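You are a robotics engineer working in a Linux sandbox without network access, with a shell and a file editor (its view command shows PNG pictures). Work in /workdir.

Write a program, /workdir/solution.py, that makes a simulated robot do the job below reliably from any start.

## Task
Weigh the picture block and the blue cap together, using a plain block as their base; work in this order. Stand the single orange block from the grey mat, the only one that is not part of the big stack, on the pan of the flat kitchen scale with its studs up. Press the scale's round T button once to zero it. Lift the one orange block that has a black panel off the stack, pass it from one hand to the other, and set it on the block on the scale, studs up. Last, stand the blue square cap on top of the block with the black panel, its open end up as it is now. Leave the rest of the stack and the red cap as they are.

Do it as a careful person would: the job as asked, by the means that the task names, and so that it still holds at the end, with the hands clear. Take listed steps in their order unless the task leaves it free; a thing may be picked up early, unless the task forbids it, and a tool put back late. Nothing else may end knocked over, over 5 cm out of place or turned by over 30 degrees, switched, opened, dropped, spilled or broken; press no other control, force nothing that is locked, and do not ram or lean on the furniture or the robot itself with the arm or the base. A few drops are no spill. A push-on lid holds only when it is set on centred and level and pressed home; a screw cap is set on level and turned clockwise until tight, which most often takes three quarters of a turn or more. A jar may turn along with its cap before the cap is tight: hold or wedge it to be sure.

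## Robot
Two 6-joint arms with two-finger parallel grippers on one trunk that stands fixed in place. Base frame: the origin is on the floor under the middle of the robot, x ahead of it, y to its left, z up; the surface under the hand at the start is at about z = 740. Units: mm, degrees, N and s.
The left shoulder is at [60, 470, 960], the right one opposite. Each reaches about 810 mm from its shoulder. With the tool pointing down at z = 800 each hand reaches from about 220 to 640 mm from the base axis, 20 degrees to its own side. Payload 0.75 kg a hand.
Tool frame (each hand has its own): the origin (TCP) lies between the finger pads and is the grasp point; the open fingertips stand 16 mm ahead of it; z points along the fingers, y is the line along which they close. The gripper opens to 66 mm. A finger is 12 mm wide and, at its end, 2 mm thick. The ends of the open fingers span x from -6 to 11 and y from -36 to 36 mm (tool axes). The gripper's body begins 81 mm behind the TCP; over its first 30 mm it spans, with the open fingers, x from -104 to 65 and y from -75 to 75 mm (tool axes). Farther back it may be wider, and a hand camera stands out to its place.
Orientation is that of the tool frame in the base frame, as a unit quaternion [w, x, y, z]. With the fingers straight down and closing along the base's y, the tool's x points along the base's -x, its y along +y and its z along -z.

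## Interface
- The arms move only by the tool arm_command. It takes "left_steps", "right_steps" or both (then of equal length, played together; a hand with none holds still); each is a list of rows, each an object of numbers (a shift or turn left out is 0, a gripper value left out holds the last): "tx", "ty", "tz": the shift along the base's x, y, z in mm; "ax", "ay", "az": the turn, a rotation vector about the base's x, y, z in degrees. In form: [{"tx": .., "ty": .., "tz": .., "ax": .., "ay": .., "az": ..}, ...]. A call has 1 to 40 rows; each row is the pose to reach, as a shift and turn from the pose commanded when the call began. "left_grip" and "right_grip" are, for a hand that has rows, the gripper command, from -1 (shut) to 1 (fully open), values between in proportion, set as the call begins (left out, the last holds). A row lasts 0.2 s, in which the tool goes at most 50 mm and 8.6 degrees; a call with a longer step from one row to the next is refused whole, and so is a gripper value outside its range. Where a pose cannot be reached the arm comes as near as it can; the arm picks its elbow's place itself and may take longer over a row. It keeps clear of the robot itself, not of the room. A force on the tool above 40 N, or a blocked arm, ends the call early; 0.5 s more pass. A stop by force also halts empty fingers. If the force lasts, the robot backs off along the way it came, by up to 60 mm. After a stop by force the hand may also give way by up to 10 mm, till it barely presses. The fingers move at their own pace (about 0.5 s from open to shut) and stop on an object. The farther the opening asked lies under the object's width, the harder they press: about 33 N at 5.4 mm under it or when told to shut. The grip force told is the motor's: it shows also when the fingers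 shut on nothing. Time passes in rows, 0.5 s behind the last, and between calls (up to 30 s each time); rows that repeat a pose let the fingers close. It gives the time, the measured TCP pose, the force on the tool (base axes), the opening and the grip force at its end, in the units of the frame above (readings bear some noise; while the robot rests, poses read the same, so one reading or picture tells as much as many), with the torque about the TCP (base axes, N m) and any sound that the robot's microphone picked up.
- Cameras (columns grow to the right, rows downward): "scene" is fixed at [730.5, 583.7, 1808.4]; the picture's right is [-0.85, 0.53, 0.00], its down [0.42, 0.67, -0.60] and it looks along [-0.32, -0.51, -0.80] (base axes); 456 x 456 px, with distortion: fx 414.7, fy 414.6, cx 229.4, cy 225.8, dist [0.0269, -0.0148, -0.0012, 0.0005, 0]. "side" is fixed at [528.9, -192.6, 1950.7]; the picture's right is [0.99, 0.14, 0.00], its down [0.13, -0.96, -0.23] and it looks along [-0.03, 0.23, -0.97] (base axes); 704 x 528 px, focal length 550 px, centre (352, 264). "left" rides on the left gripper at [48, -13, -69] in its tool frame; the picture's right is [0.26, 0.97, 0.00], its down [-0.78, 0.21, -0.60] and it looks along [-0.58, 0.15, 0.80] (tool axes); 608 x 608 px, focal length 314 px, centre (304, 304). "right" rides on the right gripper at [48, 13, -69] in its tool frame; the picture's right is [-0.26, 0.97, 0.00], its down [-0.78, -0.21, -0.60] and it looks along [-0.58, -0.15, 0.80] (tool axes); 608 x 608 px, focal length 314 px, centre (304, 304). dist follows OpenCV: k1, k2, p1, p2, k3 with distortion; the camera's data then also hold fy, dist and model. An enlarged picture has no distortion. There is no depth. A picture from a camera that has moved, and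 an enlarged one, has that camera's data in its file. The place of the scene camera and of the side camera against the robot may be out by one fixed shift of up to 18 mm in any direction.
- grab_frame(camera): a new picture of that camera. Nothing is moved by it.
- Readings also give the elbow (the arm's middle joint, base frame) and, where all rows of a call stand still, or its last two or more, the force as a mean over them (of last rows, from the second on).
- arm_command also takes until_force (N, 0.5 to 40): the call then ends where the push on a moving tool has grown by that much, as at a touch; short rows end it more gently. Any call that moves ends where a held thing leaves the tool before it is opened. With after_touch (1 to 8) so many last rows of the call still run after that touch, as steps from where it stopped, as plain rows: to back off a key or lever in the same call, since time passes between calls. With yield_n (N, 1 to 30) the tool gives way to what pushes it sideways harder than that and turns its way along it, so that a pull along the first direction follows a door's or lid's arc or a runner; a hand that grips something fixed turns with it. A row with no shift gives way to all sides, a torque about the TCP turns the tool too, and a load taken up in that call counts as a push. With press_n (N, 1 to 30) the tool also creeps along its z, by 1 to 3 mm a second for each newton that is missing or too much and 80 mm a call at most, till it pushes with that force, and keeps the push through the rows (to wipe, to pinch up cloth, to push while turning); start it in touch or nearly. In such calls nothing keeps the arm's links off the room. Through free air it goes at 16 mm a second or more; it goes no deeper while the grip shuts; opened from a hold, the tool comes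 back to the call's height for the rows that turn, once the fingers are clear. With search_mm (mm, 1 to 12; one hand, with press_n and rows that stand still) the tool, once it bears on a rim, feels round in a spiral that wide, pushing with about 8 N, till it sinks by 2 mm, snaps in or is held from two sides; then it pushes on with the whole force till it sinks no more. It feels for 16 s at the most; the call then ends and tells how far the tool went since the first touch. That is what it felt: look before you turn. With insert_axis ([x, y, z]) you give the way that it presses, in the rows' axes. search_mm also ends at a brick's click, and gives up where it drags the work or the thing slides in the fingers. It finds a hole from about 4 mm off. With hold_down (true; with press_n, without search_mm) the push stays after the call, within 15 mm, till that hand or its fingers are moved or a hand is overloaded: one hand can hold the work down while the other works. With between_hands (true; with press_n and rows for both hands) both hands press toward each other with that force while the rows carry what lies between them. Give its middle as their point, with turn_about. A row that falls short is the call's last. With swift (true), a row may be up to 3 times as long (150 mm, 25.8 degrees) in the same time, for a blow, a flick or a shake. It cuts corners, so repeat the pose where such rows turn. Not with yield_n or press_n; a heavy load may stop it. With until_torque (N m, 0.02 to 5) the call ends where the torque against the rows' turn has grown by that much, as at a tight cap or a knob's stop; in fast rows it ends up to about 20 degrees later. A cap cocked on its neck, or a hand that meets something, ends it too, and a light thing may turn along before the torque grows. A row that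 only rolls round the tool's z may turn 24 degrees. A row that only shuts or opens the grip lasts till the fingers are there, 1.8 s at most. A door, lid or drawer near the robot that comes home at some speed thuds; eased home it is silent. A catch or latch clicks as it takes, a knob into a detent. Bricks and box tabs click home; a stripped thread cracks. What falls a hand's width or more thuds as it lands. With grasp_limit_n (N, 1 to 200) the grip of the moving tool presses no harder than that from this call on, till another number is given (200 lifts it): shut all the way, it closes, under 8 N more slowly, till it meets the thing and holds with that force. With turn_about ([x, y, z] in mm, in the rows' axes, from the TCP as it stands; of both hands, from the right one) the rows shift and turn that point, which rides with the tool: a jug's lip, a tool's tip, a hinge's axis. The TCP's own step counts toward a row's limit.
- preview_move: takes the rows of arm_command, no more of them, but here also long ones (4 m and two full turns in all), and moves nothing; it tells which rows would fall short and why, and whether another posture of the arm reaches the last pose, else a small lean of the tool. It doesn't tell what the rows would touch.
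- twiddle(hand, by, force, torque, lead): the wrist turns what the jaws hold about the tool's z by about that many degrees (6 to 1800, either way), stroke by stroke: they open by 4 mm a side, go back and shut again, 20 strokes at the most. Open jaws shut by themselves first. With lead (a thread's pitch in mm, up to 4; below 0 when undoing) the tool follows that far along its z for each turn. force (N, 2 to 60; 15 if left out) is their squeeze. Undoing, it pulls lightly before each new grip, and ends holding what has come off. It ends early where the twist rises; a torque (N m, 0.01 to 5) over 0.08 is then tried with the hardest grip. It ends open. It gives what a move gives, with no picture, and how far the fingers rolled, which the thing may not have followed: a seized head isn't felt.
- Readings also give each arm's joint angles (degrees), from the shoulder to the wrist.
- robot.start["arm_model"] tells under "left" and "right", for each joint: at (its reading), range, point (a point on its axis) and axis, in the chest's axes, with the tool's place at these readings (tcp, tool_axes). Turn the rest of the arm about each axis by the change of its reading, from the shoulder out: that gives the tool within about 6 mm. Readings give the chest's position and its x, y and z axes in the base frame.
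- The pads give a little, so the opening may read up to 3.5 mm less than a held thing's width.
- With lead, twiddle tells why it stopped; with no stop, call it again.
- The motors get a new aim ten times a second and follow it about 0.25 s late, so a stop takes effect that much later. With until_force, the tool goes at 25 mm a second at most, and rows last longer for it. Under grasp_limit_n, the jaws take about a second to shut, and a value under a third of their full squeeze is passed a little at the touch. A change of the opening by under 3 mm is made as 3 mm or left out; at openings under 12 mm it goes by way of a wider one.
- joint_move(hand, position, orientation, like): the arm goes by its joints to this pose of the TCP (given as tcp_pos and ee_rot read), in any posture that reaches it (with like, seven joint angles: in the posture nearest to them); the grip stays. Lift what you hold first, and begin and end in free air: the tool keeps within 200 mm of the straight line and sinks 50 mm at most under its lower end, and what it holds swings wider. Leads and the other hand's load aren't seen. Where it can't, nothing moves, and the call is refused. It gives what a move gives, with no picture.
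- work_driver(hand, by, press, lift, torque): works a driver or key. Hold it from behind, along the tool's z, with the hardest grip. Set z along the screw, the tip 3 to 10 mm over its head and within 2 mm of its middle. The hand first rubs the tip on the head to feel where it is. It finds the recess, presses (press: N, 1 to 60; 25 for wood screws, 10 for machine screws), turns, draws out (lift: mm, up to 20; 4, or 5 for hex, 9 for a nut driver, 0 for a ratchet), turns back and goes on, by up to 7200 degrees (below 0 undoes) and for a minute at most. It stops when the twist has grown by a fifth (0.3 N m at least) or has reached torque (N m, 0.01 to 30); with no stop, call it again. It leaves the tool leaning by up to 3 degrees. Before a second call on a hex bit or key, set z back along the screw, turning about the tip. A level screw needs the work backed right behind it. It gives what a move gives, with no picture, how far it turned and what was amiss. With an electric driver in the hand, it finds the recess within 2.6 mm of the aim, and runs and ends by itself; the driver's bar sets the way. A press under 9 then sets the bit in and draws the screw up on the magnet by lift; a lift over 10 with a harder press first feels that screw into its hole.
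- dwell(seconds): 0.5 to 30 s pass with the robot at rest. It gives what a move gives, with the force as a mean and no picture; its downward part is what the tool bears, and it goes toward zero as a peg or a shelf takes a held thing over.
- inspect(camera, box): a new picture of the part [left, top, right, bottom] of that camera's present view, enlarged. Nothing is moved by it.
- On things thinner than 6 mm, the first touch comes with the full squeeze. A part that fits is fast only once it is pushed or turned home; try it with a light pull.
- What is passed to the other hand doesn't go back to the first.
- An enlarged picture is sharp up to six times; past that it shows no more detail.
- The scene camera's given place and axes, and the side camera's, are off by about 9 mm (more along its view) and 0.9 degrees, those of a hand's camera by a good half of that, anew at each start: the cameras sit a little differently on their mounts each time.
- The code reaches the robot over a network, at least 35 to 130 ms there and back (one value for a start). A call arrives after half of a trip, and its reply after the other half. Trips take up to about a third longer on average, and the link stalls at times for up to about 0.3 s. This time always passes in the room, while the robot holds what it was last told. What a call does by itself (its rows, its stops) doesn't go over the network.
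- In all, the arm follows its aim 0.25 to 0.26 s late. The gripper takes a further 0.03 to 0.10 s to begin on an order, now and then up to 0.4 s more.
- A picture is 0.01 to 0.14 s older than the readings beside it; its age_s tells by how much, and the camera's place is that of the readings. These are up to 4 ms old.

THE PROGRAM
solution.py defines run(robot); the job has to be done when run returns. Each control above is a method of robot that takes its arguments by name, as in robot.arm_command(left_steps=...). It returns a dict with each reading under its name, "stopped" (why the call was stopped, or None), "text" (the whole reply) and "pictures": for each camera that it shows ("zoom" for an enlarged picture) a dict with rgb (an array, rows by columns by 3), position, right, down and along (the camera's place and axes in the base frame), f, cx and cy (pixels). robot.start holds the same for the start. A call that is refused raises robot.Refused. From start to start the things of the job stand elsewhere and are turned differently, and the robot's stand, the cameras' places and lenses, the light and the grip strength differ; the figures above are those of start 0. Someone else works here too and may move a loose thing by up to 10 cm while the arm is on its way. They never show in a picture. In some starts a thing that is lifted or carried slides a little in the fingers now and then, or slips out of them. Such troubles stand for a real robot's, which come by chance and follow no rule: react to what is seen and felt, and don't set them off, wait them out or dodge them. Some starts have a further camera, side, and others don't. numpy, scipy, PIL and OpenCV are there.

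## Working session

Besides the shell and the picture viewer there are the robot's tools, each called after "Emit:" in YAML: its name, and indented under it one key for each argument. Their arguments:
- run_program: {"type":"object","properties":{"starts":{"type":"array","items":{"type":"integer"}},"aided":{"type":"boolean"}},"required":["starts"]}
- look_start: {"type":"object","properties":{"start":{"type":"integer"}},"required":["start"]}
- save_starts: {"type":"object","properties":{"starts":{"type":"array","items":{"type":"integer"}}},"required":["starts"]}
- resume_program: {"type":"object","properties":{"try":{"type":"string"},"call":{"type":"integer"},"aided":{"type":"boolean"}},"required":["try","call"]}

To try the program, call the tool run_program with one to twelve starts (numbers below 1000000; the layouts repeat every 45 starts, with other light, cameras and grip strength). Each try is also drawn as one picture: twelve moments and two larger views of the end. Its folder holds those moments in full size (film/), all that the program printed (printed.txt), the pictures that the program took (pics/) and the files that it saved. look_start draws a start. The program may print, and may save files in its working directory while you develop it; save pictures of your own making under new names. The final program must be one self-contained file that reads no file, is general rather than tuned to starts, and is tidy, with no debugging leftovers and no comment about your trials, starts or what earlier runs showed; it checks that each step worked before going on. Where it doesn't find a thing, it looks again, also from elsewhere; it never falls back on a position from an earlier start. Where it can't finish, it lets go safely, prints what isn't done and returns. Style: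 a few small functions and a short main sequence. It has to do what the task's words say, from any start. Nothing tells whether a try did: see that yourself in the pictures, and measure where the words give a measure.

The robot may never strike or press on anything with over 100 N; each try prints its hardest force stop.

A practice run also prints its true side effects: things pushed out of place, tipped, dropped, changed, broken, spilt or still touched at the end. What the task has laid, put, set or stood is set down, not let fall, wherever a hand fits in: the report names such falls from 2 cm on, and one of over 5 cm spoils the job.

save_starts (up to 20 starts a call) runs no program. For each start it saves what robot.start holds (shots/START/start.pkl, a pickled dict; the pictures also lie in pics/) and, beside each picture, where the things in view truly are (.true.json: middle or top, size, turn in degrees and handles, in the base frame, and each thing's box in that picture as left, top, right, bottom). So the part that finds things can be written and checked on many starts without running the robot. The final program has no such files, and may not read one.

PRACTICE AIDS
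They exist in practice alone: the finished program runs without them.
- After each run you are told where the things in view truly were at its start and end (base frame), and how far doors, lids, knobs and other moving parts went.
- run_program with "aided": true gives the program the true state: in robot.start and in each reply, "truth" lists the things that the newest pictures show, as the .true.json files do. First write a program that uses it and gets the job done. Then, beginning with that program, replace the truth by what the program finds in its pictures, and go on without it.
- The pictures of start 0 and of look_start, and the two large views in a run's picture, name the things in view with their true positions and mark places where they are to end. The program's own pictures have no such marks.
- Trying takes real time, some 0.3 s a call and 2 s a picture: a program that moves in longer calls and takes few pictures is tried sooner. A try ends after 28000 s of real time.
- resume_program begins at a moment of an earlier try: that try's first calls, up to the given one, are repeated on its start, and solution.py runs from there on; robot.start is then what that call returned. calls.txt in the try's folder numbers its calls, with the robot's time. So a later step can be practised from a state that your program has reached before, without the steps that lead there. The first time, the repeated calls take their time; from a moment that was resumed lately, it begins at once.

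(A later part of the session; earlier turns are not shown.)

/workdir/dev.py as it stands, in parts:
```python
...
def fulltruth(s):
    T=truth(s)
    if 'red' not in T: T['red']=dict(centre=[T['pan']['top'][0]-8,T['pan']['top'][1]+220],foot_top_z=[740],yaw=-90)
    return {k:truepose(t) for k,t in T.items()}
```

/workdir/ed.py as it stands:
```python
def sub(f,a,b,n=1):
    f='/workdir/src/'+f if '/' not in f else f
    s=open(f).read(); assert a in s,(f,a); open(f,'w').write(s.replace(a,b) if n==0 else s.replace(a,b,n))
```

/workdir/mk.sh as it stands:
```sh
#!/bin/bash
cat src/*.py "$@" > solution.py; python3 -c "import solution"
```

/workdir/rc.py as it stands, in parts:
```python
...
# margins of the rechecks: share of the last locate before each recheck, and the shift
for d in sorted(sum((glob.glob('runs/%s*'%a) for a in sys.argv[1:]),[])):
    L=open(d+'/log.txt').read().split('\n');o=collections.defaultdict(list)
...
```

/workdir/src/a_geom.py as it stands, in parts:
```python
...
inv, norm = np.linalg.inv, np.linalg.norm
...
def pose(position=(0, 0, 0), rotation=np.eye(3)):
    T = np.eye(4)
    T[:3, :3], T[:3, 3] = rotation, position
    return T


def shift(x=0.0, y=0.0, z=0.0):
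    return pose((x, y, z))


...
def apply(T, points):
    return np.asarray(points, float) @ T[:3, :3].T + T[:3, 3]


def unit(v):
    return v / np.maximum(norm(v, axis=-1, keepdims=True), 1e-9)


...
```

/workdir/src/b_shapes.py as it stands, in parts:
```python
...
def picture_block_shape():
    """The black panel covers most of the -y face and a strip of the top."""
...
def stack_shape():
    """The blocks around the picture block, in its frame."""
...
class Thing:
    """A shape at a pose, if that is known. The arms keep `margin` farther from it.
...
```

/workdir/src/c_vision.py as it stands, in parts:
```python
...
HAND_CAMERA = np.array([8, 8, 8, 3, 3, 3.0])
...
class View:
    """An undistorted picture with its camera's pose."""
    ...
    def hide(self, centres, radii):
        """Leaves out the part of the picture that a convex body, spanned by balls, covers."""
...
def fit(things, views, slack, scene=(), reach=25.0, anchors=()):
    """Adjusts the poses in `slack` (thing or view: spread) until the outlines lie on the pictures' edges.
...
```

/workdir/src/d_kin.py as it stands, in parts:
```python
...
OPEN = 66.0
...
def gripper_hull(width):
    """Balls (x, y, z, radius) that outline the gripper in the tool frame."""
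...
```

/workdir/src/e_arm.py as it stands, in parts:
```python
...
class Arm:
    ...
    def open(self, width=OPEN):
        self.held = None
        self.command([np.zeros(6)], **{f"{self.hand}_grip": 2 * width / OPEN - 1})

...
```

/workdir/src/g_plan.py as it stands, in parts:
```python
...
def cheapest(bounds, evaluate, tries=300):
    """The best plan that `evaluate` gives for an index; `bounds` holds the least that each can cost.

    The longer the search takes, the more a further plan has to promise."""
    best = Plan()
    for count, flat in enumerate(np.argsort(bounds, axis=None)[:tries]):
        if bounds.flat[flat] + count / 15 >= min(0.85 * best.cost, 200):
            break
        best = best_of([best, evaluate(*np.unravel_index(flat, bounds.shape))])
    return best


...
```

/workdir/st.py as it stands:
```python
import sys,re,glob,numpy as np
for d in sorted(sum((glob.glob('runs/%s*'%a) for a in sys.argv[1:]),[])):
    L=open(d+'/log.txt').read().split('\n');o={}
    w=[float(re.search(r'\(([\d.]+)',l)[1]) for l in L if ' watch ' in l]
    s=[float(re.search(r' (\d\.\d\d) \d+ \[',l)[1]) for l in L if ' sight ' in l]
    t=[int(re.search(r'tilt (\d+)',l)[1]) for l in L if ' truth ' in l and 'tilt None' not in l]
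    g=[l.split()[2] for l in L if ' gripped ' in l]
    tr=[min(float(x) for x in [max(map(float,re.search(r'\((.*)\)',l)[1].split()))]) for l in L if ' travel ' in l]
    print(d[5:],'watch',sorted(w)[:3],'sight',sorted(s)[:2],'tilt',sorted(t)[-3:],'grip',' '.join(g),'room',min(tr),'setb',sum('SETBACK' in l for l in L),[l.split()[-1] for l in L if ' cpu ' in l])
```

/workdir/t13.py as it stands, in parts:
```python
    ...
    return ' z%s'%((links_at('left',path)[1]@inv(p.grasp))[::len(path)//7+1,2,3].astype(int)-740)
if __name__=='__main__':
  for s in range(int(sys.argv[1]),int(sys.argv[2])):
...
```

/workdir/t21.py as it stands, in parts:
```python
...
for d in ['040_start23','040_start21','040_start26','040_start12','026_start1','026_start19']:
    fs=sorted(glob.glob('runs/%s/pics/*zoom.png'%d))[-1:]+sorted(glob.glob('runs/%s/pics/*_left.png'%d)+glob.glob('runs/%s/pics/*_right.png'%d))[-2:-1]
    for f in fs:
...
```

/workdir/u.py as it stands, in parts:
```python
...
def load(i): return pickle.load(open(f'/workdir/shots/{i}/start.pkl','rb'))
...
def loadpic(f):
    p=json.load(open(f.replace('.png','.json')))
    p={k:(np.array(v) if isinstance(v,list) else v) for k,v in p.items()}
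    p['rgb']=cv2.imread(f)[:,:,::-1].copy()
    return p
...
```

```bash
cd /workdir && python3 - <<'E'
from ed import sub
sub('g_plan.py','count / 15','count / 50')
E
./mk.sh x_dev.py && cat dev.py | head -30; (timeout 550 python3 t13.py 0 1; timeout 300 python3 t13.py 4 6; timeout 200 python3 t13.py 9 10) > o1.txt 2>&1 & (cd /workdir; sleep 2; timeout 200 python3 t13.py 17 18; timeout 200 python3 t13.py 20 21;  timeout 200 python3 t13.py 23 24; timeout 200 python3 t13.py 27 28) > /workdir/o2.txt 2>&1; wait; cat /workdir/o1.txt /workdir/o2.txt
```

```text
import glob,sys
exec(''.join(open(f).read() for f in sorted(glob.glob('/workdir/src/*.py'))))
from u import load,truth,loadpic
def overlay(view,things,scene=(),k=1):
    im=np.ascontiguousarray(view.rgb[:,:,::-1].clip(0,255).astype(np.uint8))
    im=cv2.resize(im,None,fx=k,fy=k,interpolation=cv2.INTER_CUBIC)
    scene=list(things)+[t for t in scene if t not in things]
    for t in things:
        m=match_edges(t,view,scene,3,False)
        if m is None: continue
        e,n=edge_errors(t,view,m)[:2]
        px=(view.project(apply(t.T,m[0]))[0]+.5)*k-.5
        for p,ok in zip(px,m[3]&(abs(e)<.8+n)):
            cv2.circle(im,tuple(np.rint(p*16).astype(int)),20,(0,255,0) if ok else (255,0,255),-1,cv2.LINE_AA,4)
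    return im
def sheet(ims,cols,w=None,out='/workdir/v/a.png'):
    if w: ims=[cv2.resize(im,(w,int(w*im.shape[0]/im.shape[1])),interpolation=cv2.INTER_AREA) for im in ims]
    H=max(i.shape[0] for i in ims);W=max(i.shape[1] for i in ims)
    o=np.zeros(((len(ims)+cols-1)//cols*H,cols*W,3),np.uint8)
    for k,im in enumerate(ims): o[k//cols*H:k//cols*H+im.shape[0],k%cols*W:k%cols*W+im.shape[1]]=im
    cv2.imwrite(out,o)
def truepose(t):
    if 'top' in t: return upright([t['top'][0]-18,t['top'][1],740],t['yaw']+90)
    return upright([*t['centre'][:2],t['foot_top_z'][0]],t['yaw']+90)
np.set_printoptions(precision=1,suppress=True,linewidth=160)

import pickle
def unview(d):
    v=View.__new__(View);v.__dict__.update(d);v.rgb=v.rgb.astype(np.float32);v.free=v.free.astype(np.float32);return v
def fulltruth(s):
 0 base 3.3 r a70u [10  0] 99 (2s) | press 1.9 r a5u | pass 9.7 l a70u z[159 227 212 188 156 120] [540 -30 840] -75 1.8 r s45u (37s) | cap 3.9 r s45u (5s)
 4 base 1.1 r s15d [10  0] 109 (2s) | press 2.1 r a5u | pass 8.8 l a70u z[159 240 264 268 253 203] [470 -30 840] -75 1.6 r s30u (33s) | cap 2.7 r s30u (14s)
 5 base 2.5 r s45u [0 0] 109 (2s) | press 2.2 l s15 | pass 9.1 l a70u z[159 229 221 198 160 110] [ 540 -110  840] -75 2.4 r s45u (35s) | cap 8.4 r s45u (69s)
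 9 base 2.0 r s30d [10  0] 109 (5s) | press 2.1 r a5u | pass 9.2 l a70u z[159 242 274 284 269 235  99] [540 -30 840] -75 1.8 r s45u (36s) | cap 4.1 r s30u (8s)
17 base 1.3 r s15u [10  0] 109 (2s) | press 2.1 r a5u | pass 9.2 l a70u z[159 242 274 284 269 235  99] [540 -30 840] -75 1.8 r s45u (36s) | cap 3.6 r s30d (8s)
20 base 2.8 r s60u [0 0] 109 (2s) | press 2.2 l s15 | pass 9.3 l a70u z[159 229 221 198 160 110] [ 540 -110  840] -75 2.5 r s45u (38s) | cap 7.2 l a45d (55s)
23 base 1.4 r s0 [10  0] 109 (2s) | press 2.1 r a5u | pass 9.0 l a70u z[159 240 264 268 253 199] [470 -30 790] -75 1.7 r s30u (35s) | cap 2.9 r s30u (15s)
27 base 2.4 r s45u [0 0] 99 (2s) | press 2.3 r s15 | pass 10.0 l a70u z[159 227 212 188 156 120] [540 -30 840] -75 2.1 r s45u (35s) | cap 5.2 r s45d (2s)
```

Emit:
run_program:
  starts: [0,4,5,12,19,24,25,28]
  aided: true

```text
start 0: the program ran to its end; ended at 285 s after 245 calls; force stops 0; side effects: none; picture: runs/042_start0/film.png
truly, at the start (base frame, mm): block middle [675.0, -210.0, 803.0], turned 135.0 degrees; scale pan top [398.0, -30.0, 758.0], turned -90.0 degrees; scale tare button middle [294.0, -85.0, 759.0], slid to -0.0 (shut 0.0, open 2.0); star block middle [744.0, 233.0, 962.0], turned -93.0 degrees; cap marker middle [350.0, -236.0, 787.0], turned 116.0 degrees
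truly, at the end (base frame, mm): block middle [408.0, -32.0, 821.0], turned -170.0 degrees; scale tare button middle [294.0, -85.0, 759.0], slid to -0.0 (shut 0.0, open 2.0); star block middle [409.0, -33.0, 923.0], turned -170.0 degrees; cap marker middle [407.0, -31.0, 1034.0], turned 85.0 degrees
truly, parts that move: scale tare button slides from 0 (shut) to 2 (open) mm: -0 at the start, -0 to 2 on the way, -0 at the end

start 4: the program ran to its end; ended at 301 s after 234 calls; force stops 0; side effects: none; picture: runs/042_start4/film.png
truly, at the start (base frame, mm): block middle [561.0, -322.0, 803.0], turned -10.0 degrees; scale pan top [348.0, -105.0, 758.0], turned -90.0 degrees; scale tare button middle [244.0, -160.0, 759.0], slid to -0.0 (shut 0.0, open 2.0); star block middle [694.0, 183.0, 962.0], turned -93.0 degrees; cap marker middle [382.0, -435.0, 787.0], turned 63.0 degrees
truly, at the end (base frame, mm): block middle [358.0, -103.0, 821.0], turned 11.0 degrees; scale tare button middle [244.0, -160.0, 759.0], slid to -0.0 (shut 0.0, open 2.0); star block middle [358.0, -101.0, 923.0], turned -168.0 degrees; cap marker middle [358.0, -99.0, 1034.0], turned 87.0 degrees
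truly, parts that move: scale tare button slides from 0 (shut) to 2 (open) mm: -0 at the start, -0 to 2 on the way, -0 at the end

start 5: the program ran to its end; ended at 327 s after 281 calls; force stops 0; side effects: none; picture: runs/042_start5/film.png
truly, at the start (base frame, mm): block middle [622.0, -276.0, 803.0], turned -11.0 degrees; scale pan top [398.0, 89.0, 758.0], turned -90.0 degrees; scale tare button middle [294.0, 34.0, 759.0], slid to -0.0 (shut 0.0, open 2.0); star block middle [744.0, 233.0, 962.0], turned -93.0 degrees; cap marker middle [383.0, -117.0, 787.0], turned 92.0 degrees; cap marker middle [390.0, 309.0, 787.0], turned -90.0 degrees
truly, at the end (base frame, mm): block middle [407.0, 87.0, 821.0], turned 20.0 degrees; scale tare button middle [294.0, 34.0, 759.0], slid to -0.0 (shut 0.0, open 2.0); star block middle [407.0, 84.0, 923.0], turned -159.0 degrees; cap marker middle [407.0, 83.0, 1034.0], turned 126.0 degrees
truly, parts that move: scale tare button slides from 0 (shut) to 2 (open) mm: -0 at the start, -0 to 2 on the way, -0 at the end

start 12: the program ran to its end; ended at 277 s after 244 calls; force stops 0; side effects: none; picture: runs/042_start12/film.png
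truly, at the start (base frame, mm): block middle [666.0, -207.0, 803.0], turned 88.0 degrees; scale pan top [316.0, 50.0, 758.0], turned -90.0 degrees; star block middle [744.0, 283.0, 962.0], turned -93.0 degrees; cap marker middle [306.0, -272.0, 787.0], turned 85.0 degrees; cap marker middle [308.0, 270.0, 787.0], turned -90.0 degrees
truly, at the end (base frame, mm): block middle [329.0, 60.0, 821.0], turned 40.0 degrees; scale tare button middle [212.0, -5.0, 759.0], slid to -0.0 (shut 0.0, open 2.0); star block middle [331.0, 61.0, 923.0], turned -139.0 degrees; cap marker middle [331.0, 62.0, 1034.0], turned 176.0 degrees
truly, parts that move: scale tare button slides from 0 (shut) to 2 (open) mm: -0 at the start, -0 to 2 on the way, -0 at the end

start 19: the program ran to its end; ended at 346 s after 285 calls; force stops 0; side effects: none; picture: runs/042_start19/film.png
truly, at the start (base frame, mm): block middle [628.0, -187.0, 803.0], turned -22.0 degrees; scale pan top [357.0, 150.0, 758.0], turned -90.0 degrees; scale tare button middle [253.0, 95.0, 759.0], slid to -0.0 (shut 0.0, open 2.0); star block middle [744.0, 383.0, 962.0], turned -93.0 degrees; cap marker middle [314.0, -216.0, 787.0], turned 175.0 degrees
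truly, at the end (base frame, mm): block middle [367.0, 151.0, 821.0], turned 30.0 degrees; scale tare button middle [253.0, 95.0, 759.0], slid to -0.0 (shut 0.0, open 2.0); star block middle [369.0, 150.0, 923.0], turned -150.0 degrees; cap marker middle [367.0, 150.0, 1034.0], turned -106.0 degrees
truly, parts that move: scale tare button slides from 0 (shut) to 2 (open) mm: -0 at the start, -0 to 2 on the way, -0 at the end

start 24: the program ran to its end; ended at 308 s after 231 calls; force stops 0; side effects: none; picture: runs/042_start24/film.png
truly, at the start (base frame, mm): block middle [641.0, -268.0, 803.0], turned 84.0 degrees; scale pan top [398.0, 88.0, 758.0], turned -90.0 degrees; scale tare button middle [294.0, 33.0, 759.0], slid to -0.0 (shut 0.0, open 2.0); star block middle [744.0, 233.0, 962.0], turned -93.0 degrees; cap marker middle [282.0, -115.0, 787.0], turned -92.0 degrees; cap marker middle [390.0, 308.0, 787.0], turned -90.0 degrees
truly, at the end (base frame, mm): block middle [404.0, 88.0, 821.0], turned -171.0 degrees; scale tare button middle [294.0, 33.0, 759.0], slid to -0.0 (shut 0.0, open 2.0); star block middle [405.0, 88.0, 923.0], turned -171.0 degrees; cap marker middle [404.0, 88.0, 1034.0], turned -80.0 degrees
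truly, parts that move: scale tare button slides from 0 (shut) to 2 (open) mm: -0 at the start, -0 to 2 on the way, -0 at the end

start 25: the program ran to its end; ended at 375 s after 352 calls; force stops 0; side effects: none; picture: runs/042_start25/film.png
truly, at the start (base frame, mm): block middle [619.0, -177.0, 803.0], turned -137.0 degrees; scale pan top [398.0, 267.0, 758.0], turned -90.0 degrees; scale tare button middle [294.0, 212.0, 759.0], slid to -0.0 (shut 0.0, open 2.0); star block middle [744.0, 383.0, 962.0], turned -93.0 degrees; cap marker middle [257.0, 87.0, 787.0], turned -178.0 degrees
truly, at the end (base frame, mm): block middle [416.0, 240.0, 821.0], turned 172.0 degrees; scale tare button middle [294.0, 212.0, 759.0], slid to -0.0 (shut 0.0, open 2.0); star block middle [415.0, 237.0, 923.0], turned 171.0 degrees; cap marker middle [416.0, 237.0, 1034.0], turned -173.0 degrees
truly, parts that move: scale tare button slides from 0 (shut) to 2 (open) mm: -0 at the start, -0 to 2 on the way, -0 at the end
Setback: the picture block does not sit down

start 28: the program ran to its end; ended at 347 s after 294 calls; force stops 0; side effects: blockf1 tipped; blockf1 was pushed out of place; picture: runs/042_start28/film.png
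truly, at the start (base frame, mm): block middle [652.0, -217.0, 803.0], turned -23.0 degrees; scale pan top [355.0, 150.0, 758.0], turned -90.0 degrees; scale tare button middle [251.0, 95.0, 759.0], slid to -0.0 (shut 0.0, open 2.0); star block middle [744.0, 383.0, 962.0], turned -93.0 degrees; cap marker middle [260.0, -171.0, 787.0], turned 162.0 degrees
truly, at the end (base frame, mm): block middle [365.0, 151.0, 821.0], turned 20.0 degrees; scale pan top [355.0, 150.0, 758.0], turned -90.0 degrees; scale tare button middle [251.0, 95.0, 759.0], slid to -0.0 (shut 0.0, open 2.0); star block middle [365.0, 148.0, 923.0], turned -160.0 degrees; cap marker middle [365.0, 147.0, 1034.0], turned 171.0 degrees
truly, parts that move: scale tare button slides from 0 (shut) to 2 (open) mm: -0 at the start, -0 to 2 on the way, -0 at the end
```

```bash
cd /workdir && python3 st.py 042; grep -nE "STEP|SETBACK|plan|carry|travel|lost|gripped" runs/042_start28/log.txt | cut -c1-260; ls runs/042_start28/film
```

```text
042_start0 watch [0.82, 0.89, 0.9] sight [0.92, 0.94] tilt [2, 8, 10] grip 52.10 51.80 52.10 7.10 room 35.0 setb 0 ['72.87']
042_start12 watch [0.82, 0.85, 0.85] sight [0.77, 0.79] tilt [3, 6, 7] grip 51.20 51.40 51.20 7.10 room 35.0 setb 0 ['49.53']
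042_start19 watch [0.91, 0.91, 0.91] sight [0.89, 0.93] tilt [2, 2, 11] grip 51.50 51.50 51.10 7.00 7.00 room 35.0 setb 0 ['114.35']
042_start24 watch [0.94, 0.95, 0.95] sight [0.77, 0.93] tilt [1, 2, 3] grip 51.80 51.50 51.80 7.00 room 35.0 setb 0 ['83.48']
042_start25 watch [0.77, 0.81, 0.83] sight [0.8, 0.94] tilt [6, 9, 15] grip 51.60 52.80 51.60 51.00 7.20 room 15.96 setb 1 ['72.02']
042_start28 watch [0.9, 0.9, 0.91] sight [0.76, 0.88] tilt [3, 3, 9] grip 51.70 53.40 53.30 7.40 7.40 room 35.0 setb 0 ['99.95']
042_start4 watch [0.91, 0.92, 0.92] sight [0.81, 0.93] tilt [2, 2, 12] grip 51.00 51.60 52.50 7.20 room 35.0 setb 0 ['74.76']
042_start5 watch [0.91, 0.92, 0.93] sight [0.87, 0.93] tilt [1, 2, 2] grip 50.80 51.80 51.50 7.20 room 35.0 setb 0 ['136.34']
1:  1.3 travel left (35 35 35 35) 35
2:  4.1 travel right (35 35 35 35) 35
3:  5.6 travel left (35 35 35 35) 35
4: 18.4 travel left (35 35 35 35) 35
5: 22.2 travel right (35 35 35 35) 35
6: 23.9 travel right (35 35 35 35) 35
8: 26.2 STEP standing the plain block on the scale
9: 26.2 plan plain block 2.34 right [ 37.9  24.3  85.9 -48.6  55.3 -95.6] [368.1 137.6 758.5] False
10: 26.2 travel right (35 35 35 35) 35
15: 42.4 gripped 51.70 20.10 [ 0.4  0.5 -0.   0.2 -0.   0.3] [ 1.5 -0.1 -0.8 -0.  -0.2  0.4]
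16: 44.8 carry 1.17 [  30.8   38.1   70.7  -43.8   53.6 -103.7] [  70.8   45.5   53.6  -39.1   59.3 -113.4] 53.27 z [55 73 73 73 73 73 73]
18: 52.3 travel left (35 35 35 35) 35
32: 68.6 travel left (35 35 35 35) 35
33: 72.7 travel right (35 35 35 35) 35
47: 76.0 STEP zeroing the scale
48: 76.0 plan 1.82 [-66.   15.6  98.4   3.3  62.   52.8]
49: 81.4 travel left (35 35 35 35) 35
61:103.5 travel left (35 35 35 35) 35
72:107.8 STEP passing the picture block on to the plain block
73:107.8 plan picture block 9.22 left [-12.5   5.8  90.3  16.4  30.4 160. ] [540.  50. 790.] False
74:107.8 travel left (35 35 35 35) 35
79:136.1 gripped 53.40 21.30 [-0.8  0.4 11.1 -0.9 -0.9  0.1] [-0.   5.  11.3 -0.6 -0.9  0.3]
80:139.3 carry 2.42 [-16.1  23.5  72.8  21.8  31.2 150.8] [-24.8  33.2  89.9 103.5 -42.3  99.8] 0.76 z [203 174  53  70  71  58]
87:154.9 plan picture block 3.25 right [ 60.8  25.3  88.6 -70.9  40.9 -86.2] [368.3 138.4 862. ] False
88:154.9 travel right (35 35 35 35) 35
93:170.6 gripped 53.30 21.10 [-0.1 -1.2 -0.2  0.1  0.3 -0.1] [ 0.6 -1.3 -0.7  0.2  0.3 -0.2]
94:173.9 travel left (35 35 35 35) 35
95:179.6 carry 2.14 [ 53.8  47.7  65.8 -68.3  37.4 -90.9] [  73.2   37.3   55.5  -55.2   59.2 -106.8] 37.43 z [ 41 104 192 192 192]
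97:186.6 travel left (35 35 35 35) 35
114:208.9 travel left (35 35 35 35) 35
115:213.1 travel right (35 35 35 35) 35
129:216.4 STEP standing the blue cap on top
130:216.4 plan blue cap 7.17 right [  53.7   -5.6  115.4    0.    70.3 -108.7] [250. -40. 740.] True
131:216.4 travel right (35 35 35 35) 35
136:262.0 gripped 7.40 20.30 [-1.8 -0.  -0.9 -0.1  0.6 -0.1] [-1.9  1.  -0.9 -0.   0.4 -0.1]
137:264.4 carry 0.51 [  54.7    6.3  122.5    0.5   53.2 -106.1] [  65.7   25.4   93.1   -0.1   63.6 -112.4] 53.25 z [36 36 35 35 34]
154:282.7 travel right (35 35 35 35) 35
158:286.3 plan blue cap 3.55 left [-85.3  25.   81.6  31.4  72.9  86.1] [366.8 137.  989.3] False
159:286.3 travel left (35 35 29.80 35) 35
164:308.1 gripped 7.40 20.80 [ 0.1  0.3 -0.3  0.3  0.3  0.1] [ 0.6  0.3 -0.2  0.2  0.4  0.2]
165:310.4 carry 3.06 [-78.5  31.3  87.6  30.9  57.5  81.4] [-51.   -2.2  87.1  16.6  74.  132.5] 57.47 z [ 35  90 173 256 284 284 284]
167:320.7 travel right (35 35 35 35) 35
181:336.8 travel right (35 35 35 35) 35
182:342.0 travel left (35 35 35 35) 35
00_0s.png
01_22s.png
02_42s.png
03_69s.png
04_89s.png
05_105s.png
06_130s.png
07_155s.png
08_196s.png
09_262s.png
10_310s.png
11_347s.png
```

View /workdir/runs/042_start28/film.png

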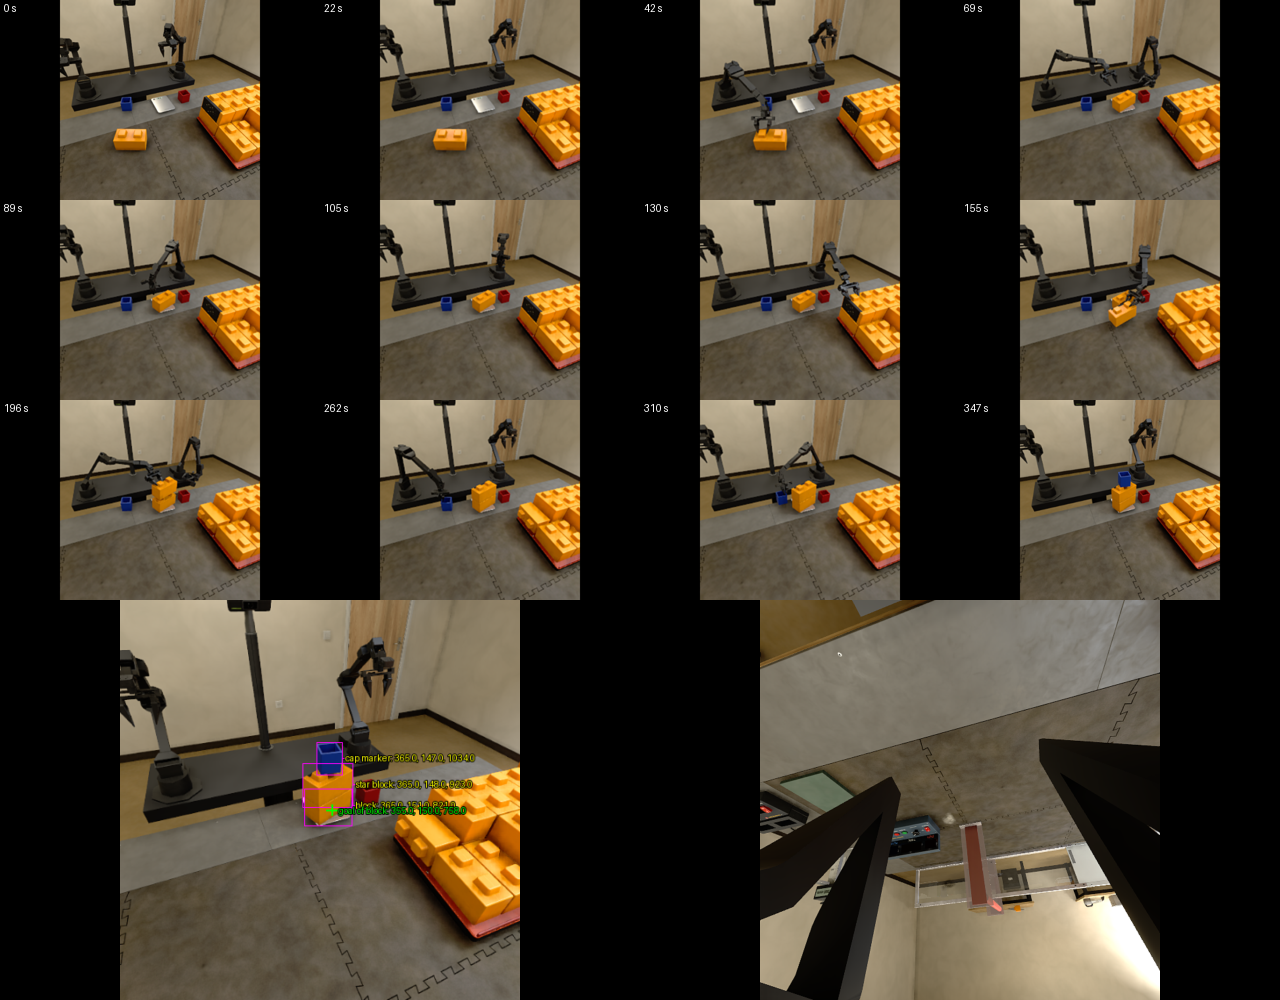

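```bash
cd /workdir && sed -n 72,92p runs/042_start28/log.txt | cut -c1-260; grep -n "" runs/042_start28/calls.txt | awk -F: '$1>95 && $1<135' | cut -c1-220; for d in runs/04[02]*; do grep -A8 "plan picture block.*left" $d/log.txt | grep -E "gripped" | sed "s|^|$d |"; done
```

```text
107.8 STEP passing the picture block on to the plain block
107.8 plan picture block 9.22 left [-12.5   5.8  90.3  16.4  30.4 160. ] [540.  50. 790.] False
107.8 travel left (35 35 35 35) 35
119.5 locate picture block (0.88)
119.5 sight #24 picture block 0.88 99 [-3.7 -7.1 11.3  3.7  0.3 -2.3]
124.0 locate picture block (0.90)
124.0 sight #25 picture block 0.90 99 [12.2  0.7  0.7 -0.   1.2 -0.3]
136.1 gripped 53.40 21.30 [-0.8  0.4 11.1 -0.9 -0.9  0.1] [-0.   5.  11.3 -0.6 -0.9  0.3]
139.3 carry 2.42 [-16.1  23.5  72.8  21.8  31.2 150.8] [-24.8  33.2  89.9 103.5 -42.3  99.8] 0.76 z [203 174  53  70  71  58]
153.1 locate picture block (0.96)
153.1 watch #27 picture block (0.96) [ 4.5 -2.5 -3.2 -0.3  7.2  3.1] 8.52
153.1 truth picture block (546.00 62.00 850.00) -162.00 tilt 9 | est [547.9  50.  850.1] -72.22 8.52
154.9 locate picture block (0.98)
154.9 watch #29 picture block (0.98) [-0.6  2.6 -3.3  0.8  0.4 -0.4] 1.08
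154.9 truth picture block (537.00 63.00 850.00) -165.00 tilt 2 | est [539.7  51.3 850.5] -75.54 1.08
154.9 plan picture block 3.25 right [ 60.8  25.3  88.6 -70.9  40.9 -86.2] [368.3 138.4 862. ] False
154.9 travel right (35 35 35 35) 35
158.8 locate picture block (0.76)
158.8 sight #30 picture block 0.76 99 [-6.6 -4.5 -5.2  0.1 -1.8  2.6]
162.3 locate picture block (0.88)
162.3 sight #31 picture block 0.88 99 [ 1.  -1.9  6.8  0.2  1.1 -0.1]
96:96 118.0 s joint_move
97:97 119.5 s joint_move
98:98 119.6 s grab_frame
99:99 121.5 s arm_command
100:100 122.3 s arm_command
101:101 123.2 s arm_command
102:102 124.0 s arm_command
103:103 124.2 s grab_frame
104:104 125.2 s arm_command
105:105 126.0 s arm_command
106:106 126.8 s arm_command
107:107 127.7 s arm_command
108:108 128.5 s arm_command
109:109 130.1 s arm_command
110:110 131.3 s arm_command
111:111 132.4 s arm_command
112:112 133.5 s arm_command
113:113 134.5 s arm_command
114:114 136.1 s arm_command
115:115 137.7 s arm_command
116:116 139.3 s arm_command
117:117 146.7 s arm_command
118:118 147.9 s joint_move
119:119 153.1 s arm_command
120:120 153.3 s inspect
121:121 153.4 s inspect
122:122 153.7 s grab_frame
123:123 154.9 s arm_command
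124:124 155.1 s inspect
125:125 155.2 s inspect
126:126 155.4 s grab_frame
127:127 157.2 s joint_move
128:128 158.8 s joint_move
129:129 158.9 s grab_frame
130:130 160.6 s arm_command
131:131 161.4 s arm_command
132:132 162.3 s arm_command
133:133 162.4 s grab_frame
134:134 163.3 s arm_command
runs/040_start12 133.8 gripped 51.40 33.40 [ 0.8  0.1 -0.7  0.3 -0.1 -0.4] [ 1.3  0.1 -0.3  0.2 -0.1 -0.3]
runs/040_start21 123.0 gripped 51.00 32.10 [-0.6 -0.9  0.8  0.3 -0.1  0.2] [ 0.3 -2.1  1.5  0.1 -0.3  0.1]
runs/040_start22 138.8 gripped 52.00 32.90 [ 0.3  0.5 -1.2 -0.1  0.4 -0.2] [ 0.5  0.7 -1.2 -0.3  0.4 -0.2]
runs/040_start23 142.2 gripped 51.60 30.40 [-0.6 -0.1 -0.2  0.4  0.4  0.2] [-0.3 -0.6  0.   0.4  0.2  0.4]
runs/040_start26 135.7 gripped 51.70 33.50 [-0.6  1.  -0.6 -0.4 -0.2  0. ] [ 0.3  0.8 -0.1 -0.4 -0.3  0. ]
runs/040_start27 124.1 gripped 51.70 32.90 [ 0.1  0.3  0.  -0.2 -0.4  0.2] [ 0.5  0.7 -0.4 -0.4 -0.2 -0.2]
runs/042_start0 161.2 gripped 51.80 32.90 [-0.1 -0.2 -0.  -0.1 -0.1 -0.3] [ 0.9 -0.4 -0.4 -0.2 -0.  -0.3]
runs/042_start12 146.0 gripped 51.40 32.30 [ 0.7  0.9 -0.7  0.1 -0.   0.2] [ 1.7  1.  -0.4  0.2  0.1  0.2]
runs/042_start19 129.7 gripped 51.50 32.50 [-0.8 -0.3 -0.9 -0.3  0.1  0.1] [-0.1  0.3 -0.9 -0.3  0.3  0.3]
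runs/042_start24 169.8 gripped 51.50 33.50 [ 0.3 -0.3 -0.8 -0.1  0.1 -0. ] [-0.6 -0.7 -0.6 -0.1  0.1 -0.1]
runs/042_start25 199.7 gripped 51.60 29.50 [ 0.3  1.2 -0.1 -0.  -0.   0.3] [ 1.2  0.7  0.2  0.2 -0.2  0.4]
runs/042_start28 136.1 gripped 53.40 21.30 [-0.8  0.4 11.1 -0.9 -0.9  0.1] [-0.   5.  11.3 -0.6 -0.9  0.3]
runs/042_start4 149.9 gripped 51.60 25.00 [ 0.4  0.5  0.4  0.  -0.3 -0.1] [ 1.   0.8  0.4  0.1 -0.3  0.1]
runs/042_start5 170.4 gripped 51.80 25.90 [ 1.2 -0.5  0.6 -0.1 -0.2 -0.1] [ 0.3 -0.5 -0.5 -0.2  0.2 -0.2]
```

```bash
cd /workdir && python3 - <<'E'
import cv2,numpy as np
d='runs/042_start28/'
a=[cv2.imread(d+'ov024.jpg'),cv2.imread(d+'ov025.jpg'),cv2.imread(d+'film/06_130s.png'),cv2.imread(d+'film/07_155s.png')]
print([x.shape for x in a])
a=[cv2.resize(x,(700,700),interpolation=cv2.INTER_CUBIC) for x in a]
cv2.imwrite('v/a.png',np.vstack([np.hstack(a[:2]),np.hstack(a[2:])]))
E
ls runs/042_start28
```

```text
[(608, 608, 3), (608, 608, 3), (400, 640, 3), (400, 640, 3)]
calls.txt
film
film.png
log.txt
ov001.jpg
ov002.jpg
ov003.jpg
ov004.jpg
ov005.jpg
ov006.jpg
ov007.jpg
ov008.jpg
ov009.jpg
ov010.jpg
ov011.jpg
ov012.jpg
ov013.jpg
ov014.jpg
ov015.jpg
ov016.jpg
ov017.jpg
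ov018.jpg
ov019.jpg
ov020.jpg
ov021.jpg
ov022.jpg
ov023.jpg
ov024.jpg
ov025.jpg
ov026.jpg
ov027.jpg
ov028.jpg
ov029.jpg
ov030.jpg
ov031.jpg
ov032.jpg
ov033.jpg
ov034.jpg
ov035.jpg
ov036.jpg
ov037.jpg
ov038.jpg
ov039.jpg
ov040.jpg
ov041.jpg
ov042.jpg
ov043.jpg
ov044.jpg
ov045.jpg
ov046.jpg
ov047.jpg
ov048.jpg
ov049.jpg
ov050.jpg
ov051.jpg
ov052.jpg
ov053.jpg
ov054.jpg
ov055.jpg
ov056.jpg
ov057.jpg
ov058.jpg
ov059.jpg
ov060.jpg
ov061.jpg
ov062.jpg
ov063.jpg
ov064.jpg
ov065.jpg
ov066.jpg
ov067.jpg
ov068.jpg
ov069.jpg
ov070.jpg
ov071.jpg
ov072.jpg
ov073.jpg
ov074.jpg
ov075.jpg
ov076.jpg
ov077.jpg
ov078.jpg
pics
printed.txt
solution.py
```

View /workdir/v/a.png

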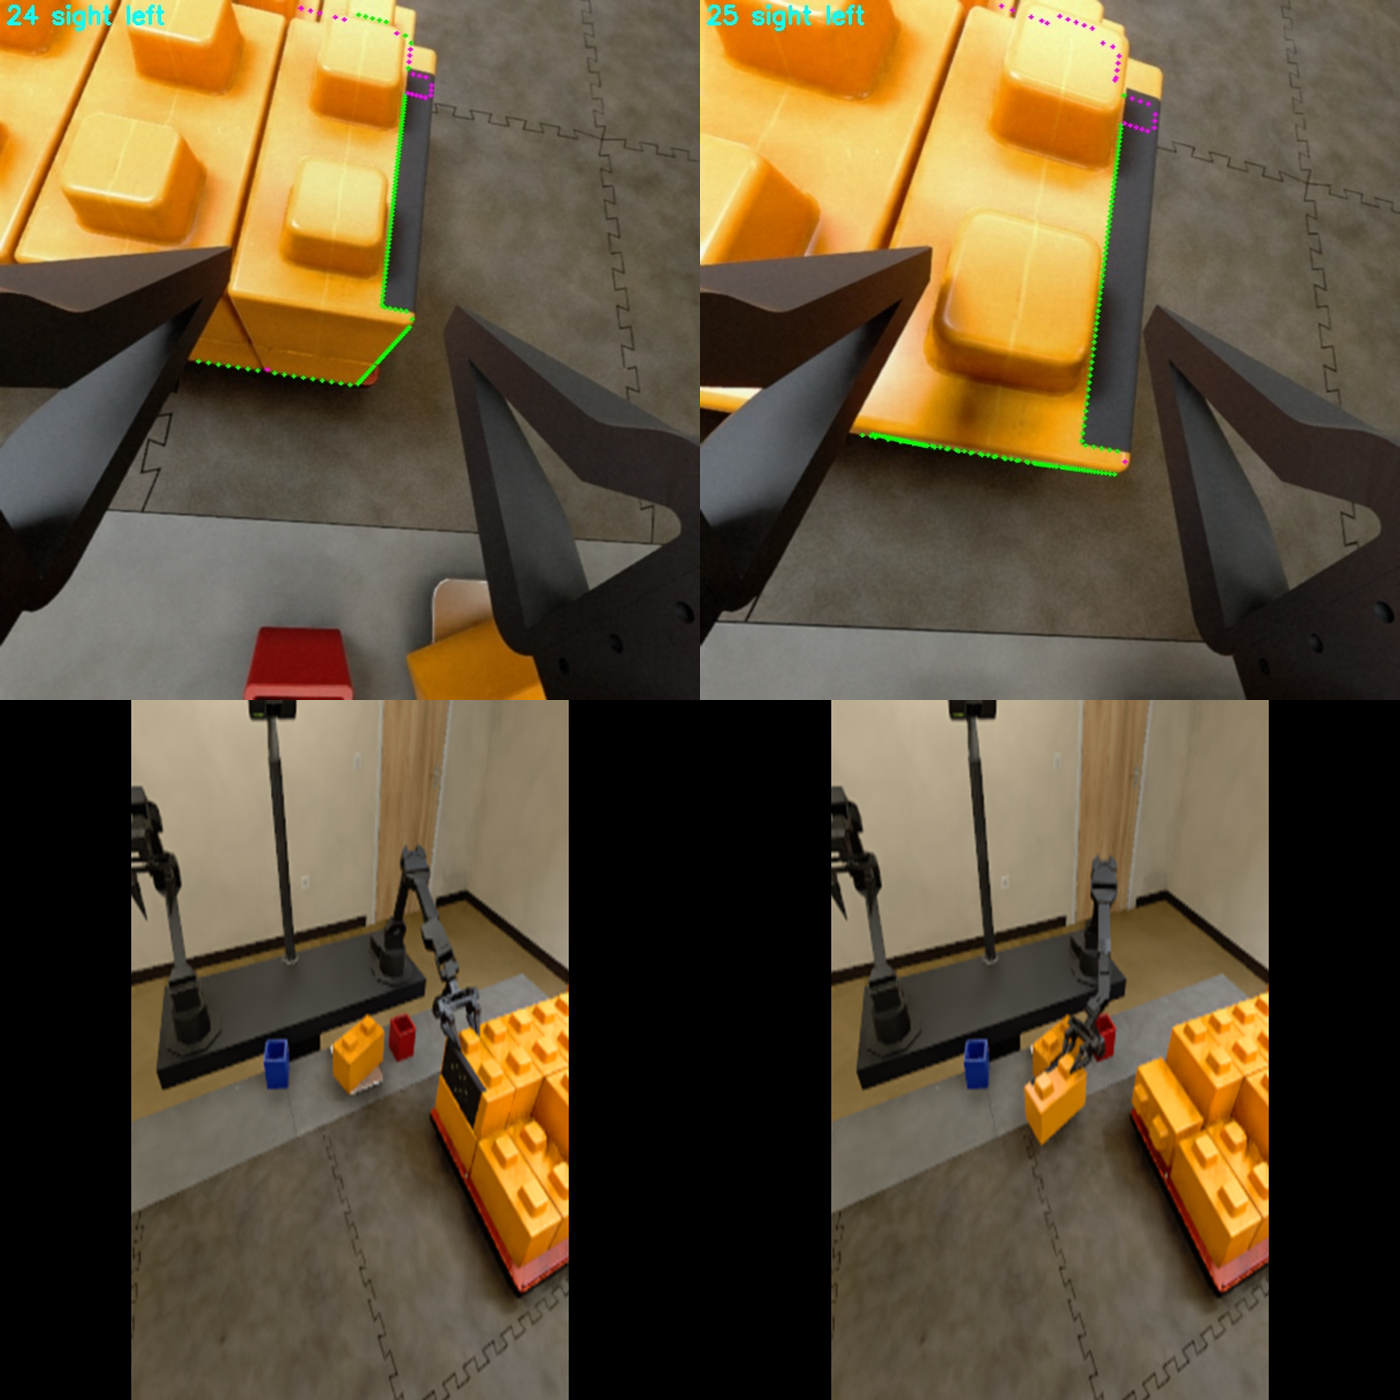

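```bash
cd /workdir && ls runs/042_start28/pics | head -40; cat u.py; sed -n 30,60p dev.py; cat runs/042_start28/pics/098_left.json | head -c 900; grep " map " runs/042_start28/log.txt | cut -c1-600
```

```text
000_left.json
000_left.png
000_right.json
000_right.png
000_scene.json
000_scene.png
000_side.json
000_side.png
006_side.json
006_side.png
007_scene.json
007_scene.png
011_left.json
011_left.png
016_right.json
016_right.png
021_right.json
021_right.png
027_right.json
027_right.png
039_zoom.json
039_zoom.png
040_zoom.json
040_zoom.png
041_left.json
041_left.png
042_side.json
042_side.png
049_zoom.json
049_zoom.png
050_zoom.json
050_zoom.png
051_left.json
051_left.png
052_side.json
052_side.png
055_zoom.json
055_zoom.png
056_zoom.json
056_zoom.png
import pickle,json,glob,numpy as np,cv2
def load(i): return pickle.load(open(f'/workdir/shots/{i}/start.pkl','rb'))
def truth(i):
    out=[]
    for f in glob.glob(f'/workdir/shots/{i}/pics/*.true.json'):
        for t in json.load(open(f))['things']:
            t=dict(t); t.pop('box',None)
            if t not in out: out.append(t)
    T={}
    pan=[t for t in out if t['name']=='scale pan'][0]; T['pan']=pan
    for t in out:
        if t['name']=='block' and t['centre'][2]<850: T['block']=t
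        if t['name']=='star block': T['star']=t
        if t['name']=='cap marker':
            red=abs(t['centre'][1]-pan['top'][1]-220)<3
            T['red' if red else 'blue']=t
    return T
def loadpic(f):
    p=json.load(open(f.replace('.png','.json')))
    p={k:(np.array(v) if isinstance(v,list) else v) for k,v in p.items()}
    p['rgb']=cv2.imread(f)[:,:,::-1].copy()
    return p
def ray(p,u,v):
    x,y=(u-p['cx'])/p['f'],(v-p['cy'])/p.get('fy',p['f'])
    if 'dist' in p: x,y=cv2.undistortPoints(np.array([[[x,y]]],float),np.eye(3),np.array(p['dist']))[0,0]
    d=p['along']+x*p['right']+y*p['down']; return d/np.linalg.norm(d)
def tri(obs):
    A=np.zeros((3,3));b=np.zeros(3)
    for p,u,v in obs:
        d=ray(p,u,v);M=np.eye(3)-np.outer(d,d);A+=M;b+=M@p['position']
    return np.linalg.solve(A,b)
def onz(p,u,v,z):
    d=ray(p,u,v);return p['position']+d*(z-p['position'][2])/d[2]
def fulltruth(s):
    T=truth(s)
    if 'red' not in T: T['red']=dict(centre=[T['pan']['top'][0]-8,T['pan']['top'][1]+220],foot_top_z=[740],yaw=-90)
    return {k:truepose(t) for k,t in T.items()}
 26.2 map #4 plain block ((1.00 396) (0.81 469) (1.00 330) (0.88 327) (0.92 535)) ([ 654.5 -230.4  740.6] [745.7 372.5 898.5] [ 261.  -183.1  740.5] [350.4 358.2 739.4] [340.1 137.8 740.5])cat: runs/042_start28/pics/098_left.json: No such file or directory
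```

```bash
cd /workdir && ls runs/042_start28/pics | grep -E "left|right" | grep png | tr '\n' ' '; ls runs/042_start28/pics/*.json | sed -n 30,32p; cat runs/042_start28/pics/041_left.json | head -c 900; sed -n 20,30p runs/042_start28/calls.txt; grep -c . runs/042_start28/calls.txt
```

```text
000_left.png 000_right.png 011_left.png 016_right.png 021_right.png 027_right.png 041_left.png 051_left.png 057_left.png 063_left.png 080_left.png 086_left.png 104_left.png 115_left.png 121_left.png 151_right.png 155_right.png 177_left.png 186_left.png 196_left.png 201_left.png 208_left.png 222_right.png 227_right.png 273_left.png 277_left.png 296_right.png 305_right.png 310_right.png 316_right.png runs/042_start28/pics/074_side.json
runs/042_start28/pics/075_scene.json
runs/042_start28/pics/080_left.json
{"position": [308.8, 413.7, 972.4], "right": [-0.9217, -0.3051, 0.2399], "down": [-0.3878, 0.7019, -0.5974], "along": [0.0139, -0.6436, -0.7653], "f": 313.8, "cx": 304.0, "cy": 304.0, "age_s": 0.029}20 36.5 s arm_command
21 37.3 s arm_command
22 37.4 s grab_frame
23 38.4 s arm_command
24 39.2 s arm_command
25 40.8 s arm_command
26 42.4 s arm_command
27 43.8 s arm_command
28 44.8 s arm_command
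29 52.3 s arm_command
30 54.0 s joint_move
294
```

```bash
cd /workdir && cat > t14.py <<'E'
from dev import *
import os,re,time
def note(*a): pass
def cases(pats):
  for d in sorted(sum((glob.glob('runs/%s*'%a) for a in pats),[])):
    s=int(d.split('start')[1])%45;T=fulltruth(s);n=0
    for f in sorted(glob.glob(d+'/pics/*_left.png')):
        import json;j=json.load(open(f[:-3]+'json'));v=apply(T['star'],(0,0,100))-j['position']
        if norm(v)<330 and unit(v)@j['along']>.7 and n<2:
            n+=1;yield f,T['star'],n
def mk(f):
    v=View(loadpic(f),'left');
    h='left';given=pose((48,-13,-69),np.array([[0.26,0.97,0],[-0.78,0.21,-0.6],[-0.58,0.15,0.8]]).T)
    tool=v.T@inv(given);fingers=gripper_hull(OPEN)[:32,:3]
    for side in (-1,1): v.hide(apply(tool,fingers[side*fingers[:,1]>=OPEN/2]),4.0)
    return v
if __name__=='__main__':
  for f,T,n in cases(sys.argv[1:]):
    v=mk(f);P=Thing('p',picture_block_shape(),T);S=Thing('s',stack_shape(),T);T0=v.T;res=[]
    for dz in (0,-12,12):
        v.T=T0@shift(z=dz);r=fit([P,S],[v],{v:HAND_CAMERA},[P,S],30)
        res.append((r[0][0],r[1][0],v.T,r[0][1]))
    b=max(res,key=lambda r:r[0])
    tip=lambda C:apply(C@inv(b[2]),apply(T,(-45,0,112)))-apply(T,(-45,0,112))
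    print(f[5:].replace('/pics/',' '),n,' '.join('%.2f/%.2f %4.1f |'%(r[0],r[1],norm(tip(r[2]))) for r in res),b[3],flush=True)
E
python3 t14.py 042 040 026
```

```text
026_start1 108_left.png 1 0.93/0.79  0.0 | 0.93/0.79  0.2 | 0.93/0.79  0.2 | 80
026_start1 114_left.png 2 0.93/0.95  0.0 | 0.93/0.95  0.1 | 0.93/0.95  0.1 | 78
026_start12 127_left.png 1 1.00/0.83  0.0 | 0.99/0.83  0.2 | 1.00/0.83  0.2 | 116
026_start12 132_left.png 2 0.94/0.82  0.0 | 0.94/0.84  0.2 | 0.94/0.85  0.1 | 82
026_start17 107_left.png 1 1.00/0.91  0.0 | 1.00/0.91  0.2 | 0.99/0.91  0.2 | 86
026_start17 111_left.png 2 0.94/0.81  0.0 | 0.94/0.81  0.1 | 0.94/0.78  0.1 | 75
026_start18 109_left.png 1 0.99/0.94  0.0 | 0.99/0.94  0.2 | 0.99/0.94  0.2 | 115
026_start18 113_left.png 2 0.83/0.89  0.0 | 0.72/0.50 25.8 | 0.83/0.92  0.1 | 68
026_start19 129_left.png 1 0.98/0.84  0.0 | 0.97/0.87  0.2 | 0.98/0.84  0.3 | 91
026_start19 135_left.png 2 0.94/0.78  1.4 | 0.94/0.79  1.8 | 0.96/0.89  0.0 | 95
026_start3 122_left.png 1 1.00/0.90  0.0 | 0.99/0.90  0.2 | 1.00/0.90  0.2 | 113
026_start3 126_left.png 2 0.93/0.85  0.0 | 0.93/0.87  0.1 | 0.93/0.89  0.2 | 80
040_start12 114_left.png 1 1.00/0.80  0.0 | 1.00/0.80  0.2 | 1.00/0.80  0.2 | 116
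040_start12 120_left.png 2 0.94/0.82  0.0 | 0.94/0.79  0.1 | 0.94/0.77  0.1 | 82
040_start21 111_left.png 1 1.00/0.75  0.0 | 1.00/0.75  0.2 | 1.00/0.75  0.2 | 96
040_start21 115_left.png 2 0.92/0.84  0.0 | 0.92/0.84  0.1 | 0.92/0.81  0.1 | 79
040_start22 119_left.png 1 1.00/0.89  0.0 | 1.00/0.89  0.2 | 1.00/0.89  0.2 | 113
040_start22 124_left.png 2 0.93/0.82  0.0 | 0.93/0.82  0.1 | 0.93/0.84  0.1 | 81
040_start23 139_left.png 1 1.00/0.86  0.0 | 1.00/0.84  0.2 | 1.00/0.89  0.2 | 100
040_start23 143_left.png 2 0.94/0.88  0.0 | 0.94/0.88  0.1 | 0.94/0.88  0.1 | 77
040_start26 112_left.png 1 0.99/0.97  0.0 | 0.99/0.97  0.2 | 0.99/0.97  0.2 | 117
040_start26 117_left.png 2 0.93/0.84  0.0 | 0.93/0.84  0.2 | 0.93/0.86  0.1 | 81
040_start27 104_left.png 1 1.00/0.81  0.0 | 1.00/0.81  0.2 | 1.00/0.81  0.2 | 94
040_start27 108_left.png 2 0.93/0.89  0.0 | 0.93/0.89  0.1 | 0.93/0.89  0.1 | 77
042_start0 130_left.png 1 0.99/0.74  0.0 | 0.99/0.74  0.2 | 0.99/0.74  0.2 | 112
042_start0 133_left.png 2 0.93/0.86  0.1 | 0.94/0.83  0.0 | 0.93/0.86  0.2 | 83
042_start12 119_left.png 1 0.99/0.83  0.2 | 0.99/0.83  0.4 | 1.00/0.83  0.0 | 116
042_start12 123_left.png 2 0.94/0.87  0.0 | 0.94/0.87  0.1 | 0.94/0.87  0.1 | 82
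042_start19 113_left.png 1 0.96/0.87  0.0 | 0.96/0.84  0.5 | 0.96/0.89  0.2 | 89
042_start19 120_left.png 2 0.94/0.79  0.0 | 0.94/0.74  0.5 | 0.93/0.82  0.9 | 91
042_start24 124_left.png 1 1.00/0.71  0.0 | 1.00/0.71  0.2 | 1.00/0.68  0.2 | 97
042_start24 128_left.png 2 0.93/0.85  0.0 | 0.93/0.85  0.1 | 0.93/0.85  0.1 | 82
042_start25 178_left.png 1 0.99/0.90  0.0 | 0.99/0.95  1.9 | 0.99/0.92  0.5 | 69
042_start25 182_left.png 2 0.73/0.85  0.0 | 0.69/0.93  0.4 | 0.72/0.85  0.2 | 77
042_start28 115_left.png 1 1.00/0.97  0.0 | 1.00/0.97  0.3 | 0.99/1.00  0.7 | 93
042_start28 121_left.png 2 0.94/0.97  1.4 | 0.96/0.97  1.6 | 0.97/0.94  0.0 | 92
042_start4 110_left.png 1 1.00/0.97  0.0 | 1.00/0.94  0.2 | 1.00/0.97  0.2 | 113
042_start4 114_left.png 2 0.93/0.95  0.0 | 0.93/0.95  0.1 | 0.93/0.95  0.1 | 80
042_start5 142_left.png 1 0.93/0.71  0.0 | 0.93/0.71  0.2 | 0.92/0.71  0.1 | 83
042_start5 147_left.png 2 0.91/0.86  0.1 | 0.90/0.86  0.1 | 0.93/0.86  0.0 | 76
```

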